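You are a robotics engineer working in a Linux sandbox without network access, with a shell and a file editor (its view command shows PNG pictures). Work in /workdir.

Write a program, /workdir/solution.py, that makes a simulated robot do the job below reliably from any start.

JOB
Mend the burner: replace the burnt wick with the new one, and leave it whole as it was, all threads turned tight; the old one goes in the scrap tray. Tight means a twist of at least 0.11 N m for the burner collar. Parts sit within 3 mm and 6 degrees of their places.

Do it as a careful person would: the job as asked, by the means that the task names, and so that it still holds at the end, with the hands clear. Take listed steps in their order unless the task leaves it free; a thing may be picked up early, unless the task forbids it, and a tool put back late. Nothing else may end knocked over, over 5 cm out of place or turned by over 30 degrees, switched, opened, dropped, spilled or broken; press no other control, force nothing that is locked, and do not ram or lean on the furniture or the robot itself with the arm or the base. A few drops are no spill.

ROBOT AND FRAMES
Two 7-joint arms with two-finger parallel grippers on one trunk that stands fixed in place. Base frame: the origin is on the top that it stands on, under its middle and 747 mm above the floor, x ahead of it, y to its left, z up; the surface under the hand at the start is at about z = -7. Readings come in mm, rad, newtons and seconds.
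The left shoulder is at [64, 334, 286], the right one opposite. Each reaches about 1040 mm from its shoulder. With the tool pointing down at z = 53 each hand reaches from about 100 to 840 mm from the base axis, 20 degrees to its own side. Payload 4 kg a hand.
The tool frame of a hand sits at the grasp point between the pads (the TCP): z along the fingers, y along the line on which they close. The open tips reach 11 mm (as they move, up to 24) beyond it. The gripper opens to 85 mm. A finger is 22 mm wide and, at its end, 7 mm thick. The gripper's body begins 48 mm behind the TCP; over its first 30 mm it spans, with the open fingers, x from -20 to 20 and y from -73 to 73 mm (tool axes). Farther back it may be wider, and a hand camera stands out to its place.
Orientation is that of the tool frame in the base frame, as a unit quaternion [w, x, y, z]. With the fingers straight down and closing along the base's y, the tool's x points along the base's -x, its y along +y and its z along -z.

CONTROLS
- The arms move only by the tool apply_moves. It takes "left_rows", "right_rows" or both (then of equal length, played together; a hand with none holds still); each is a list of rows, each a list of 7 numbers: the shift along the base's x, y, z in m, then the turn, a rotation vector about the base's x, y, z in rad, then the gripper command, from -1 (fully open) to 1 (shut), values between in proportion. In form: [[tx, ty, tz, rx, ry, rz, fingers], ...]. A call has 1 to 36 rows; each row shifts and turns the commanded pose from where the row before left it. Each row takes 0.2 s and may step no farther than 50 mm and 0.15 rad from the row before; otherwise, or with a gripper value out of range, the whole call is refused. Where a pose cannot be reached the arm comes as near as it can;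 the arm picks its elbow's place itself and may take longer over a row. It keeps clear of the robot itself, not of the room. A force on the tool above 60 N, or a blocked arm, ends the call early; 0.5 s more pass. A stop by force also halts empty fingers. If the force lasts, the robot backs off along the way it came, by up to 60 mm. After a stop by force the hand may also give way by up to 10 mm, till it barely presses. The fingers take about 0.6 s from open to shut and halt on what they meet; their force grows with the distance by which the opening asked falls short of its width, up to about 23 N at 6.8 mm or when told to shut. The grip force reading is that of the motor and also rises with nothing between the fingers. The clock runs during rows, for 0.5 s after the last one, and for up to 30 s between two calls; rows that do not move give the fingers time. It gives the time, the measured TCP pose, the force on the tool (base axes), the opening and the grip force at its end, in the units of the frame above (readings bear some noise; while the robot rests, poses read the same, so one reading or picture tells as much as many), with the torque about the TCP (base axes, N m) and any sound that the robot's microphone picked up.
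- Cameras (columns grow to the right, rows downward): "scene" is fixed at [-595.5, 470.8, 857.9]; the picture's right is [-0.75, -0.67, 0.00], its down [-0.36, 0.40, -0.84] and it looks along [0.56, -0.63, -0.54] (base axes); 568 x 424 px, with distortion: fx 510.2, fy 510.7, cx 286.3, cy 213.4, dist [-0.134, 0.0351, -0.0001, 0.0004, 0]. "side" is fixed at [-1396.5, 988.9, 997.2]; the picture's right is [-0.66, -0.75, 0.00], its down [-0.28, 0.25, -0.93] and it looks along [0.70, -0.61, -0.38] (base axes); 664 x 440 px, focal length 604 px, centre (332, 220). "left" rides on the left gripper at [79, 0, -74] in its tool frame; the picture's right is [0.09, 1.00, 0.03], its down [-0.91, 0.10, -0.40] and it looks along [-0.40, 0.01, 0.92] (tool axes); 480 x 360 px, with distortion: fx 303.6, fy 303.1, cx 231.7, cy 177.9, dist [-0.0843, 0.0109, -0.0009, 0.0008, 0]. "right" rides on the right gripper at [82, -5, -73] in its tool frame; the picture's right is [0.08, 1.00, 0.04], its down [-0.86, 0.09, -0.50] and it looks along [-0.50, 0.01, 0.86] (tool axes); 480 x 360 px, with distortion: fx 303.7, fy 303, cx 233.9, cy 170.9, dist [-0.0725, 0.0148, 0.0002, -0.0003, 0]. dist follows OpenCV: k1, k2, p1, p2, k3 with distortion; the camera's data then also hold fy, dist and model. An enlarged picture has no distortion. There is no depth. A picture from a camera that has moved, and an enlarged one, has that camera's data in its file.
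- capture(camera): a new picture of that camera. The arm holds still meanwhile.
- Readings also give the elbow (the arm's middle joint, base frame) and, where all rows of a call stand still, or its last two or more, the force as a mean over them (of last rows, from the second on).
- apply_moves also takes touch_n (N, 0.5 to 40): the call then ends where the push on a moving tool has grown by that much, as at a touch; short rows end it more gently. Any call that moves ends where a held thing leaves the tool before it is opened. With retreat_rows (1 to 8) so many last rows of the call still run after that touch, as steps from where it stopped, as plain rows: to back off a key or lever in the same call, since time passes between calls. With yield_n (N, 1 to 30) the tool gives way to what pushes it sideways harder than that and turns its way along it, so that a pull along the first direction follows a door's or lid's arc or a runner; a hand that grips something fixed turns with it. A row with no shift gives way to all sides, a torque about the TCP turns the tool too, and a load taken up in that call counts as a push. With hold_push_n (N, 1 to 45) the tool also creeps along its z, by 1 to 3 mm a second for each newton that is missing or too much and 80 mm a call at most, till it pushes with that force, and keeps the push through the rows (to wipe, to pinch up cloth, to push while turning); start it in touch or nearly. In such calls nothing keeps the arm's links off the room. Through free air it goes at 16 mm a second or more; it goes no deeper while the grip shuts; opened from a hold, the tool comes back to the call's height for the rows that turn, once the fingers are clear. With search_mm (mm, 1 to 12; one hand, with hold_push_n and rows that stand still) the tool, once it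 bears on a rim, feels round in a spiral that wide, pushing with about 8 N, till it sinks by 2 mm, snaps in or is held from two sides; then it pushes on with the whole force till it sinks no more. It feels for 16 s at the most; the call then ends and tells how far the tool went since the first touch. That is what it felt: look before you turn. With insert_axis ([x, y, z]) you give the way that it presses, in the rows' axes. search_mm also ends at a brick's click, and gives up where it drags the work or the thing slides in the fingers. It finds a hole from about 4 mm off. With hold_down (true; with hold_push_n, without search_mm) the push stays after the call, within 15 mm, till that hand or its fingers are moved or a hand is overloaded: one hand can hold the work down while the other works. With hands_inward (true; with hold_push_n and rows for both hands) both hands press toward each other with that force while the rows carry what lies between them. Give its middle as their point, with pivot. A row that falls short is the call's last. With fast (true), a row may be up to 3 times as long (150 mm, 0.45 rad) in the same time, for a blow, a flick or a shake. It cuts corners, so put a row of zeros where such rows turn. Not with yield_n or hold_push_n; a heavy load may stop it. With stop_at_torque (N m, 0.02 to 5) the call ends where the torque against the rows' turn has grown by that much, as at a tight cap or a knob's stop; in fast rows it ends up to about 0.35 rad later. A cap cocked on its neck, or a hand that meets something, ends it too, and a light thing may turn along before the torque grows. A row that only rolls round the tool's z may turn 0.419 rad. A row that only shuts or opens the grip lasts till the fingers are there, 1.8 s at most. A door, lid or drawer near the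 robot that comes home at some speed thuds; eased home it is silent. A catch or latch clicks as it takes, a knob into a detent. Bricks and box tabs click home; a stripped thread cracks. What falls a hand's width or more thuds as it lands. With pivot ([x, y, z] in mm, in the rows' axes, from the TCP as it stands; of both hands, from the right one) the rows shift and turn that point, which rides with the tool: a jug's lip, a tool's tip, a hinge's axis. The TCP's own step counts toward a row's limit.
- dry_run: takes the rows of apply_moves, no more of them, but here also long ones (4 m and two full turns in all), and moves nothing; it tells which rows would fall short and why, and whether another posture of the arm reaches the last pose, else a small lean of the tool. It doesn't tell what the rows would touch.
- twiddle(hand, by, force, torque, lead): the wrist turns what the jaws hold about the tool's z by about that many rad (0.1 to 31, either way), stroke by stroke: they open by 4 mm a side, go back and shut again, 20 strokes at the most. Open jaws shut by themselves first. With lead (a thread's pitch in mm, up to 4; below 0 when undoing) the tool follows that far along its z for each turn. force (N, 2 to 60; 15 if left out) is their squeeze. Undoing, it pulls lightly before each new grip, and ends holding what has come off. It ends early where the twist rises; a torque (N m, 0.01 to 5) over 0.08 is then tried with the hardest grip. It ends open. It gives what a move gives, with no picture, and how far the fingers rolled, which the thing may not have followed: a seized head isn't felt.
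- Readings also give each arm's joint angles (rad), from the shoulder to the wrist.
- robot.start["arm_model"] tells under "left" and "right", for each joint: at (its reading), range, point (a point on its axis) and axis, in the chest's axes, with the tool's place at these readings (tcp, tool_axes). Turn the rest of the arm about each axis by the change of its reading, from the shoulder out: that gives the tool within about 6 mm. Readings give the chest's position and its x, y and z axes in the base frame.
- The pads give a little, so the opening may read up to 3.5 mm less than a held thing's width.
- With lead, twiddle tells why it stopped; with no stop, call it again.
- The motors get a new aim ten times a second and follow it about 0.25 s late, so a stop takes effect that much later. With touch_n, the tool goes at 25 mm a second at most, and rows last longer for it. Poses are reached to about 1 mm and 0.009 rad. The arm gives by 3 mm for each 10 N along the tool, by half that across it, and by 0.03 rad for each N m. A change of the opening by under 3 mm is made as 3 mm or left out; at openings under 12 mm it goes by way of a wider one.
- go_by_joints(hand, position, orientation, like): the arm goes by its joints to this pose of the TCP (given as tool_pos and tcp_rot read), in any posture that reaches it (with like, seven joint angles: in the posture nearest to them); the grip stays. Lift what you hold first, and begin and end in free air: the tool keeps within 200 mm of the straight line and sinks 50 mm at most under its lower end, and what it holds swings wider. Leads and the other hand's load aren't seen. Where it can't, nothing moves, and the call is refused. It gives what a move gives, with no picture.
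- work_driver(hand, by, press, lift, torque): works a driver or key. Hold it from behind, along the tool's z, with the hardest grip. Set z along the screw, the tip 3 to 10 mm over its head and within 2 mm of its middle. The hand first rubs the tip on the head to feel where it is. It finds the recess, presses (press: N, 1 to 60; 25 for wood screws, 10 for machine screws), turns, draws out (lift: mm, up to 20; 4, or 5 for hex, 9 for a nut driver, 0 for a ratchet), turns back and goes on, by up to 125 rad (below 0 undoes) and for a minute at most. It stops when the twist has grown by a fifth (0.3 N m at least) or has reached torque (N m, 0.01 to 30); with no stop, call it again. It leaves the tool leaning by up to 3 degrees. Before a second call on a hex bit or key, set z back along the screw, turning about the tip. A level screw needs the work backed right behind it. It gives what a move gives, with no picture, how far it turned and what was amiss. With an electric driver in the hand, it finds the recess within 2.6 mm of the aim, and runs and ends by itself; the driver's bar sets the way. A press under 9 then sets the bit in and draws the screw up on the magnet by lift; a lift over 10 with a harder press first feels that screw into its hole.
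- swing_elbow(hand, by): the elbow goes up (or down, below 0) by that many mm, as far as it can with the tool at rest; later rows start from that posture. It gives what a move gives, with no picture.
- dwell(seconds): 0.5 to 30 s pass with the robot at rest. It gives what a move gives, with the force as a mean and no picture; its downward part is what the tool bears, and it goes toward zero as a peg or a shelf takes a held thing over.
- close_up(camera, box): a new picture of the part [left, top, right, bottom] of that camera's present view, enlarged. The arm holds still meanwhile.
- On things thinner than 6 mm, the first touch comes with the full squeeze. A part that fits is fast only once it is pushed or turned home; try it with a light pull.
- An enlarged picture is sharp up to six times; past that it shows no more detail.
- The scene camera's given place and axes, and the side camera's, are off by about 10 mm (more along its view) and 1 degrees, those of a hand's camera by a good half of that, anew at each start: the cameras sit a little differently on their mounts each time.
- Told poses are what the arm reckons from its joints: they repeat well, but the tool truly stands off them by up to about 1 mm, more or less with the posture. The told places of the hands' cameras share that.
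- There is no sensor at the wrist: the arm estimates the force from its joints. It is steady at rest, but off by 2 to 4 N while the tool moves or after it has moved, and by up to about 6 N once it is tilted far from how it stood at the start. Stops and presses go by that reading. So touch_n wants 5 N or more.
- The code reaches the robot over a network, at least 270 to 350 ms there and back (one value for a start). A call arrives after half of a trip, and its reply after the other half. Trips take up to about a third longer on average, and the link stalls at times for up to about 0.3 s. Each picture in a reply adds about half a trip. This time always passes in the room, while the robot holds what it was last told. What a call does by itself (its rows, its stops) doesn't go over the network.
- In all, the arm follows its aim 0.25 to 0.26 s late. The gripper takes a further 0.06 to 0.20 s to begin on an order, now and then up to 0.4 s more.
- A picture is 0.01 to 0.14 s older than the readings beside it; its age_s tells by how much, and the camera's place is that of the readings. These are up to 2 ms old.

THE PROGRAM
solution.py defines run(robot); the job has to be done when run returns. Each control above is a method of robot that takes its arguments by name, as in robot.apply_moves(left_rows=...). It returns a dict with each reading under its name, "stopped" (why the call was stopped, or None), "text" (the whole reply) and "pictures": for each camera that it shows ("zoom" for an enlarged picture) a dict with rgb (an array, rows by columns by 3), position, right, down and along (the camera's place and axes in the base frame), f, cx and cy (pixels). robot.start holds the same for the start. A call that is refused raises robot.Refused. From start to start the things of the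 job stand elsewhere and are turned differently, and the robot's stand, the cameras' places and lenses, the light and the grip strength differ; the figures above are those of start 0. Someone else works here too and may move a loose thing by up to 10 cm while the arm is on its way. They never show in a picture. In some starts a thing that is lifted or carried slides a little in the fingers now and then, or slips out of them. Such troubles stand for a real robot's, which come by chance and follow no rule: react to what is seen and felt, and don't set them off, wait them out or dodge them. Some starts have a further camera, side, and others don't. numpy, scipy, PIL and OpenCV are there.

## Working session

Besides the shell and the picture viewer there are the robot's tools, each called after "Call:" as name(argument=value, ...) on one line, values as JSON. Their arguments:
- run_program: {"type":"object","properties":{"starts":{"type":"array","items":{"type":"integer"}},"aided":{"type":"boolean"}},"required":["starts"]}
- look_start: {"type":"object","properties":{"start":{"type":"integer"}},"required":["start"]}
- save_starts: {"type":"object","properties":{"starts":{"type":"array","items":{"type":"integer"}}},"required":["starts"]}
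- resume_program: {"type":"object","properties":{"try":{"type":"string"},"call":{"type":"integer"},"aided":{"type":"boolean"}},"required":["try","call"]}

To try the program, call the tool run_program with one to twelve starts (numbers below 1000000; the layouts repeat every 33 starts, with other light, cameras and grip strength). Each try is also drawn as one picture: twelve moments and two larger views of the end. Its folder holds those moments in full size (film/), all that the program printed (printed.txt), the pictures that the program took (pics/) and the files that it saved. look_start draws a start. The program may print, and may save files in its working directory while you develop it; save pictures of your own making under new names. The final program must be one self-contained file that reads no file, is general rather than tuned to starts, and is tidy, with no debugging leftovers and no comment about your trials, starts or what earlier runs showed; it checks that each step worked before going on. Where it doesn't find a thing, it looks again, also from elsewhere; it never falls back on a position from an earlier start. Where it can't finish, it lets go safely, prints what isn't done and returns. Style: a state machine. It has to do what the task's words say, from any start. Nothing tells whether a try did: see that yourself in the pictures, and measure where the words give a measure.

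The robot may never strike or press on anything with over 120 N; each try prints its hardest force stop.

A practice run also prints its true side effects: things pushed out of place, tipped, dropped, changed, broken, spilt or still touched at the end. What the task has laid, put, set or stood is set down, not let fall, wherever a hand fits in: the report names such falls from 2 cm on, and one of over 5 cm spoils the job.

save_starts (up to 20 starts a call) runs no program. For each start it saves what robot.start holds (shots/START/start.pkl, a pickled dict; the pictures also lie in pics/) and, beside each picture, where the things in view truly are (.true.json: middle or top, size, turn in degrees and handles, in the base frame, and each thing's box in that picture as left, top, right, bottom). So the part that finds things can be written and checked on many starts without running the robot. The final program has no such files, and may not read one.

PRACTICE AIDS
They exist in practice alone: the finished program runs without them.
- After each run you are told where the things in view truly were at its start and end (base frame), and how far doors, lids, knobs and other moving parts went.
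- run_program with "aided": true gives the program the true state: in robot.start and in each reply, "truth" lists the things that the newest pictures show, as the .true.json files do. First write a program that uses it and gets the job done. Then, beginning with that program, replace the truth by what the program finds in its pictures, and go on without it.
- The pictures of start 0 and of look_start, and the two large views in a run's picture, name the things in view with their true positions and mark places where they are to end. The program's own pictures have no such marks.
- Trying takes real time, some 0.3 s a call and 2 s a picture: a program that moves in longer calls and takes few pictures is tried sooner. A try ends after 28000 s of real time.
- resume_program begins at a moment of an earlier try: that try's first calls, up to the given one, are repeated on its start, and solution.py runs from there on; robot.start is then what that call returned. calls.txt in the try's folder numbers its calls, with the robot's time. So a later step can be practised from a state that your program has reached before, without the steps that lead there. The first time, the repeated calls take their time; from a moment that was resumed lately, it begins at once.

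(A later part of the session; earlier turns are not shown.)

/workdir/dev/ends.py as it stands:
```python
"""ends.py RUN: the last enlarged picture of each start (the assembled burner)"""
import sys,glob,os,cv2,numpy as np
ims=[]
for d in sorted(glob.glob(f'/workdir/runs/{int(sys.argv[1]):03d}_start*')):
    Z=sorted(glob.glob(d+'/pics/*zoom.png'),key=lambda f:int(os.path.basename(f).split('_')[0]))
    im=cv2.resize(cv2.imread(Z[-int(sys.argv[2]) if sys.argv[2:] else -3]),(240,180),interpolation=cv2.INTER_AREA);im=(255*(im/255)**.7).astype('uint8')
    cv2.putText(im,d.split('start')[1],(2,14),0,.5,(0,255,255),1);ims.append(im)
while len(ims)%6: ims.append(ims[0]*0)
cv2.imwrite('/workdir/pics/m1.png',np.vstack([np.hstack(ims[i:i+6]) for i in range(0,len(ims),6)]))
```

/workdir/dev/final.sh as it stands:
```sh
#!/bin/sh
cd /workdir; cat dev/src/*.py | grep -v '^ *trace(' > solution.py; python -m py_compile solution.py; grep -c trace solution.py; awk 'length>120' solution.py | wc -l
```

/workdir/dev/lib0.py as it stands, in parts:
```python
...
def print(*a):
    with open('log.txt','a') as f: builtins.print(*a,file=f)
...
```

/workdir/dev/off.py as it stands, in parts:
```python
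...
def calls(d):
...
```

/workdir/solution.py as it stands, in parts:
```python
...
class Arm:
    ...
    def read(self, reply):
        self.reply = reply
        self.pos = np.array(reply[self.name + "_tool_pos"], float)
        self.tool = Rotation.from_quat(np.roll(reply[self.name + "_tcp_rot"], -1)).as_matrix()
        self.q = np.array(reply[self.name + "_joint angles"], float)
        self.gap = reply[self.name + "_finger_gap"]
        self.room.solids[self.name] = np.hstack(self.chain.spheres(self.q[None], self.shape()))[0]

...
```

```bash
cd /workdir && python dev/ends.py 58 && cp pics/m1.png pics/m2.png && python - <<'EOF'
import glob,os,re,cv2,numpy as np
code={'apply_moves':'m','go_by_joints':'j','capture':'c','close_up':'Z','dwell':'d'}
rows=[]
for d in sorted(glob.glob('runs/058_start*')):
    L=[l.split() for l in open(d+'/calls.txt')];s=''.join(code[l[3]] for l in L)
    pics=sorted((f for f in glob.glob(d+'/pics/*.png') if not os.path.basename(f).startswith('000_')),key=lambda f:int(os.path.basename(f).split('_')[0]))
    P=dict(zip([i for i,c in enumerate(s) if c in 'cZ'],pics));Z=[i for i in P if s[i]=='Z']
    sc=[m.start() for m in re.finditer('cmcmc',s)];groups=[a for a,b in zip(sc,[-99]+sc) if a-b>40]
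    first=s.index('d');mid=[g for g in groups[:-1] if g>first]
    print(d[-3:],'dwells',[i for i,c in enumerate(s) if c=='d'],'looks',groups,'mid-job',mid)
    for g in mid:
        k=max(i for i,z in enumerate(Z) if z<g);ims=[]
        for z in Z[k-2:k+5]:
            im=cv2.resize(cv2.imread(P[z]),(180,135),interpolation=cv2.INTER_AREA);im=(255*(im/255)**.7).astype('uint8');cv2.putText(im,'%s #%d'%(d[-3:],z+1),(2,12),0,.42,(0,255,255),1);ims.append(im)
        rows.append(np.hstack(ims))
    if d.endswith('168'):
        ims=[];k=[z for z in Z if z>s.rindex('d')]
        for z in k[8:22]:
            im=cv2.resize(cv2.imread(P[z]),(180,135),interpolation=cv2.INTER_AREA);im=(255*(im/255)**.7).astype('uint8');cv2.putText(im,'168 #%d'%(z+1),(2,12),0,.42,(0,255,0),1);ims.append(im)
        extra=[np.hstack(ims[:7]),np.hstack(ims[7:])]
cv2.imwrite('pics/m1.png',np.vstack(rows+extra))
EOF
```

```text
133 dwells [153, 174, 249, 272] looks [10, 290, 345, 556] mid-job [290, 345]
134 dwells [154, 176, 247, 269] looks [9, 287, 434, 519] mid-job [287, 434]
136 dwells [152, 173, 245, 270] looks [9, 287, 488] mid-job [287]
137 dwells [189, 211, 285, 307] looks [7, 96, 325, 505] mid-job [325]
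138 dwells [171, 193, 279, 302] looks [13, 107, 319, 613, 714] mid-job [319, 613]
139 dwells [127, 149, 226, 251] looks [8, 269, 440] mid-job [269]
140 dwells [151, 186, 188, 210, 287, 309] looks [9, 80, 326, 378, 591] mid-job [326, 378]
142 dwells [176, 198, 269, 293] looks [8, 310, 489] mid-job [310]
143 dwells [183, 205, 316, 339] looks [9, 357, 663] mid-job [357]
144 dwells [137, 159, 244, 267] looks [7, 285, 539] mid-job [285]
149 dwells [150, 171, 383, 407] looks [8, 424, 817] mid-job [424]
168 dwells [163, 214, 288, 310] looks [8, 177, 327, 497, 568] mid-job [177, 327, 497]
```

View /workdir/pics/m2.png

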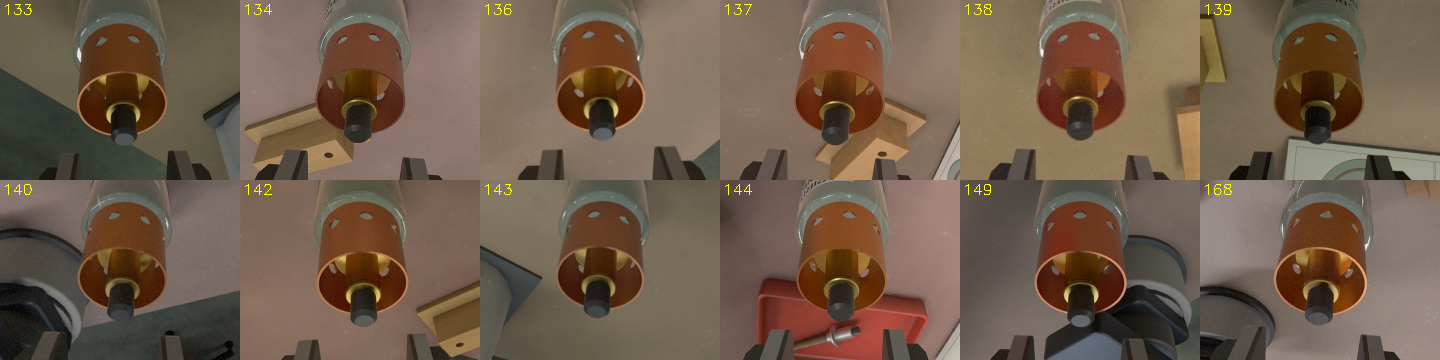

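View /workdir/pics/m1.png

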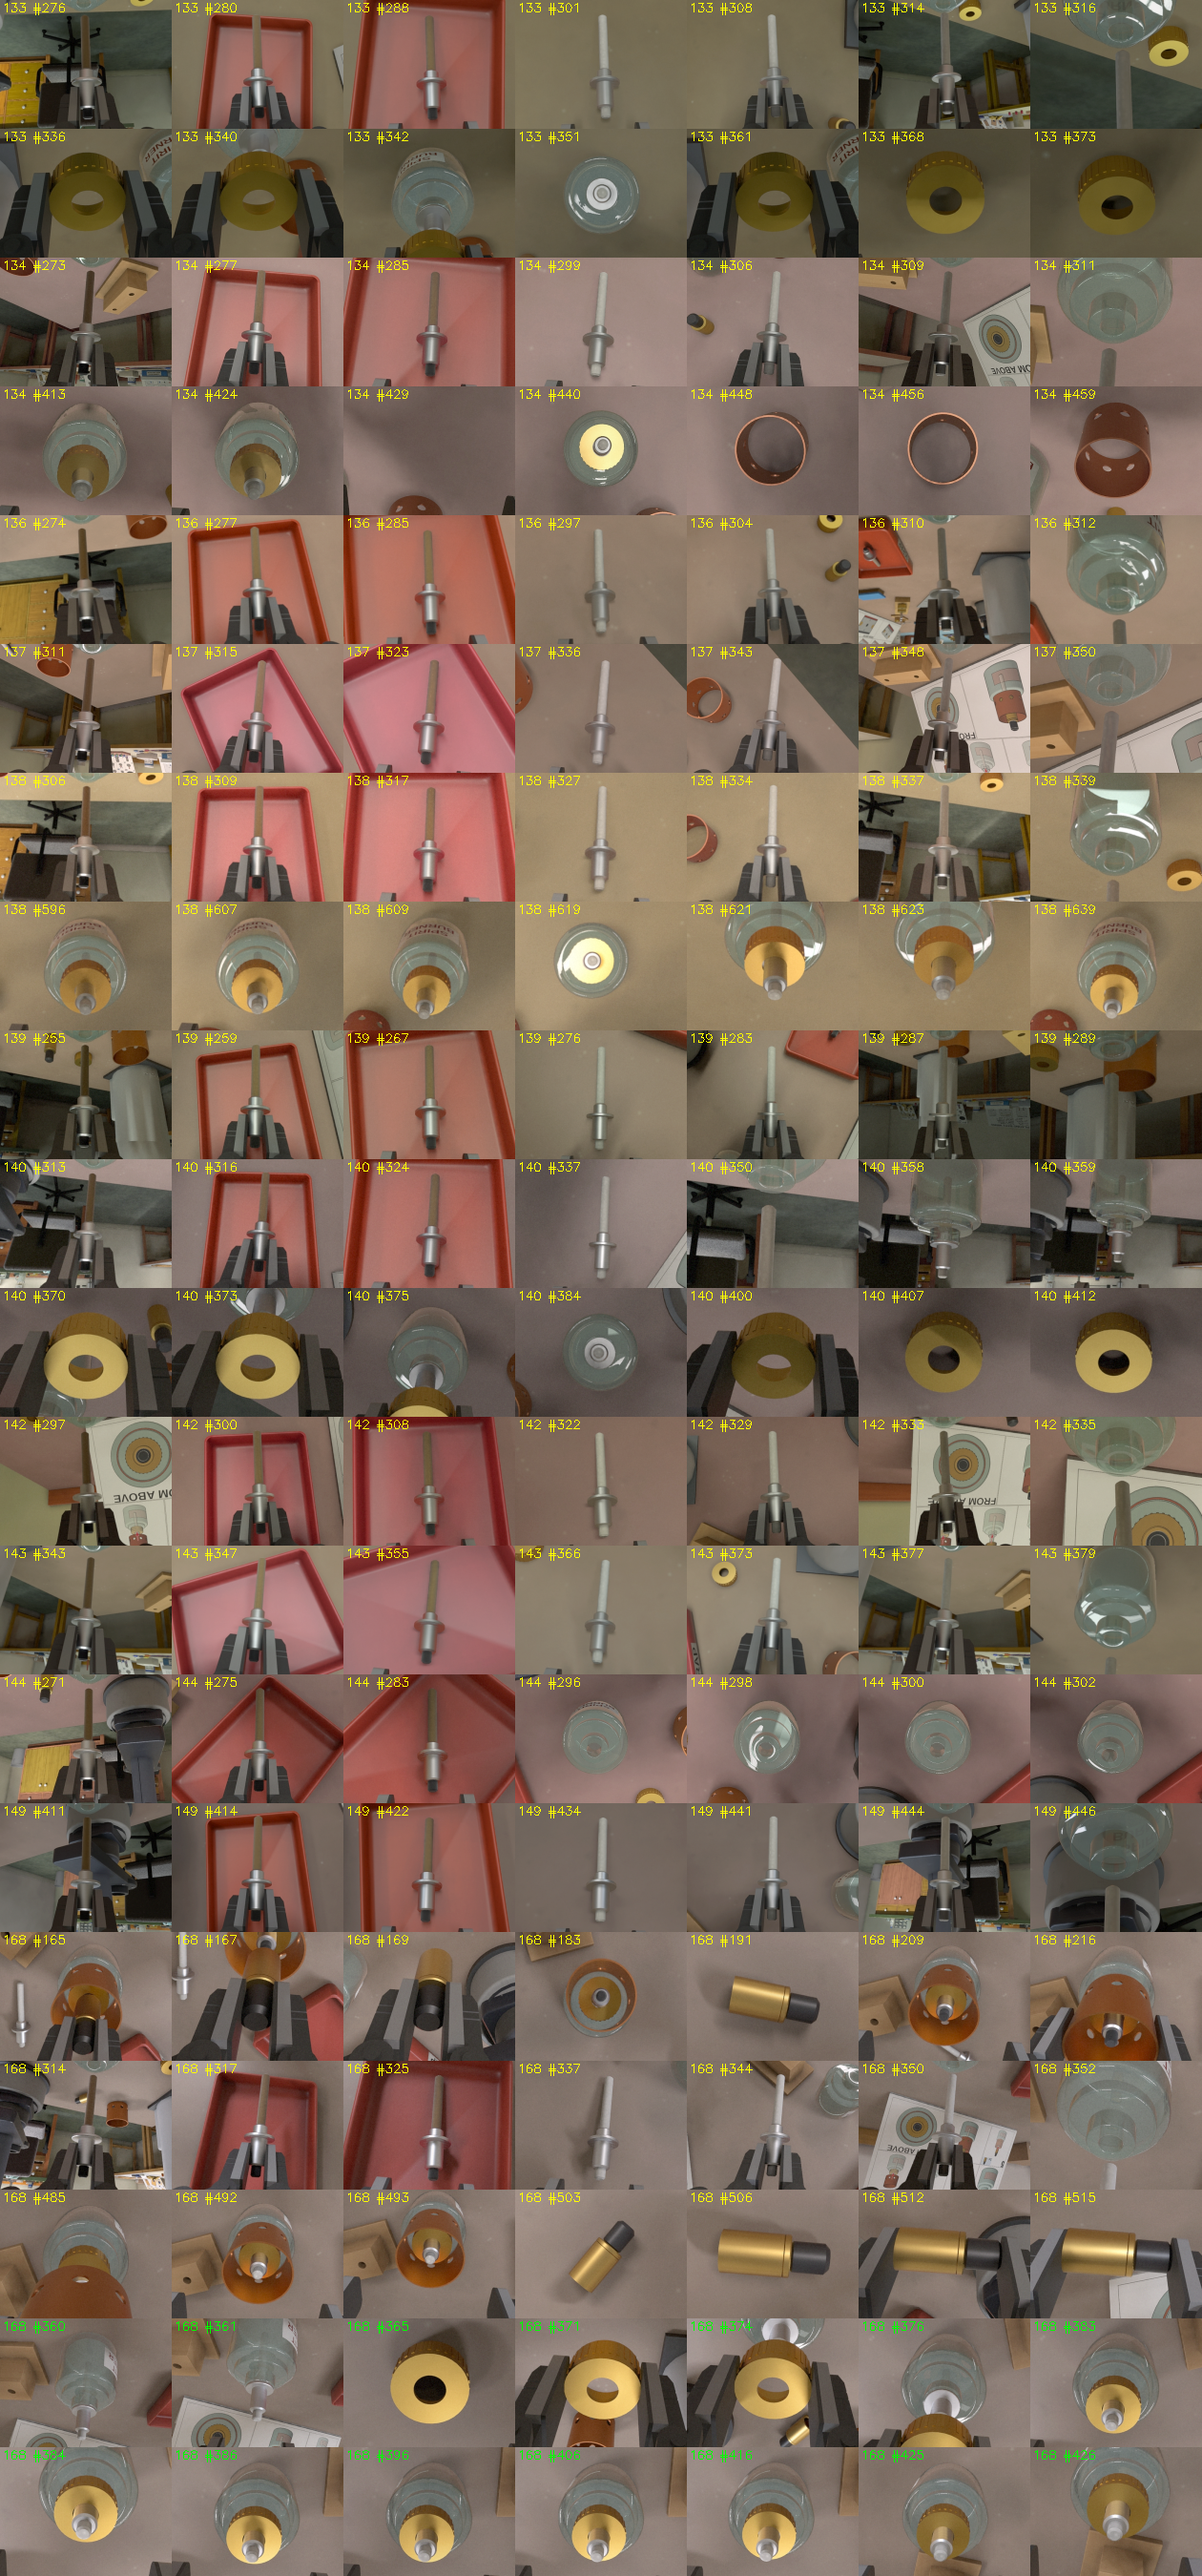

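```bash
cd /workdir && cmp solution.py bak/final_v4.py && cmp solution.py runs/058_start140/solution.py && echo same-as-tested; grep -n -i "open(\|truth\|trace\|pickle\|imwrite\|debug\|todo" solution.py; grep -n "#" solution.py | grep -v -e "-------" | cut -c1-110; python - <<'EOF'
import ast,re,glob,os,cv2,numpy as np
src=open('solution.py').read();t=ast.parse(src)
N=[f.name for f in ast.walk(t) if isinstance(f,(ast.FunctionDef,ast.ClassDef))]+[x.id for a in t.body if isinstance(a,ast.Assign) for x in a.targets if isinstance(x,ast.Name)]
print('unused:',[n for n in N if len(re.findall(r'\b%s\b'%n,src))<2])
code={'apply_moves':'m','go_by_joints':'j','capture':'c','close_up':'Z','dwell':'d'}
for d in sorted(glob.glob('runs/058_start*')):
    s=''.join(code[l.split()[3]] for l in open(d+'/calls.txt'));print(d[-3:],[m.start() for m in re.finditer('cmcmc',s) if m.start()>s.index('d')])
    if d.endswith('140'):
        pics=sorted((f for f in glob.glob(d+'/pics/*.png') if not os.path.basename(f).startswith('000_')),key=lambda f:int(os.path.basename(f).split('_')[0]))
        ims=[]
        for z,f in zip([i for i,c in enumerate(s) if c in 'cZ'],pics):
            if s[z]=='Z' and 150<z<193:
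                im=cv2.resize(cv2.imread(f),(160,120),interpolation=cv2.INTER_AREA);im=(255*(im/255)**.7).astype('uint8');cv2.putText(im,str(z+1),(2,12),0,.42,(0,255,255),1);ims.append(im)
        cv2.imwrite('pics/m1.png',np.hstack(ims));print(s[150:193])
EOF
```

```text
same-as-tested
283:    # ---- straight moves
336:    # ---- choosing a posture, and getting there
469:    # ---- looking
651:# Each part is made of tubes (foot, top, radius, bore, chamfer), as they stand in a burner of nominal size
662:# The colours that tell a part, each with its weight.
933:# The TCP's distance from the burner and its shift to the side, the tool's pitch and its azimuth.
1095:    # ---- looking from above
1143:    # ---- telling a thing in a picture
1264:    # ---- searching
1401:# How far down a part the finger tips may go (None: it lies, and is taken by its ends), how wide it is th
1402:# tool's pitches against its axis (best first), by how much the open fingers are wider than the part, and
1403:# may be rolled and skewed if the part lies.
1454:    # ---- taking
1550:    # ---- carrying
1593:    # ---- putting down
1680:    # ---- the collar's thread
1793:    # ---- states
1933:    # ---- steps that states share
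2121:    # ---- setbacks
unused: []
133 [290, 345, 353, 556, 563, 572]
134 [287, 434, 442, 450, 462, 469, 519, 526, 535]
136 [287, 488, 495, 503]
137 [325, 505, 512, 520]
138 [319, 613, 625, 632, 714, 721, 729]
139 [269, 440, 447, 455]
140 [157, 173, 326, 378, 386, 393, 425, 433, 444, 591, 598, 607]
mdZmmjmcmcmcZjjZjjjjZjmcmcmcmjZmmmmmdZdZmZj
142 [310, 489, 496, 504]
143 [357, 663, 670, 678]
144 [285, 319, 539, 546, 554]
149 [424, 817, 824, 832]
168 [177, 185, 194, 201, 327, 497, 568, 575, 583]
```

View /workdir/pics/m1.png

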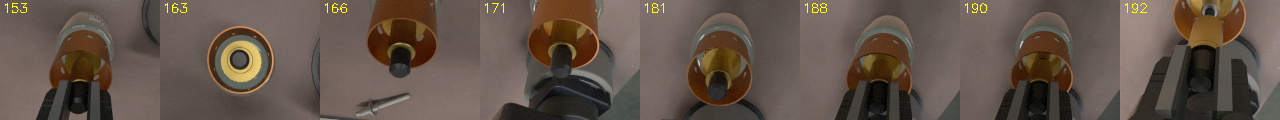

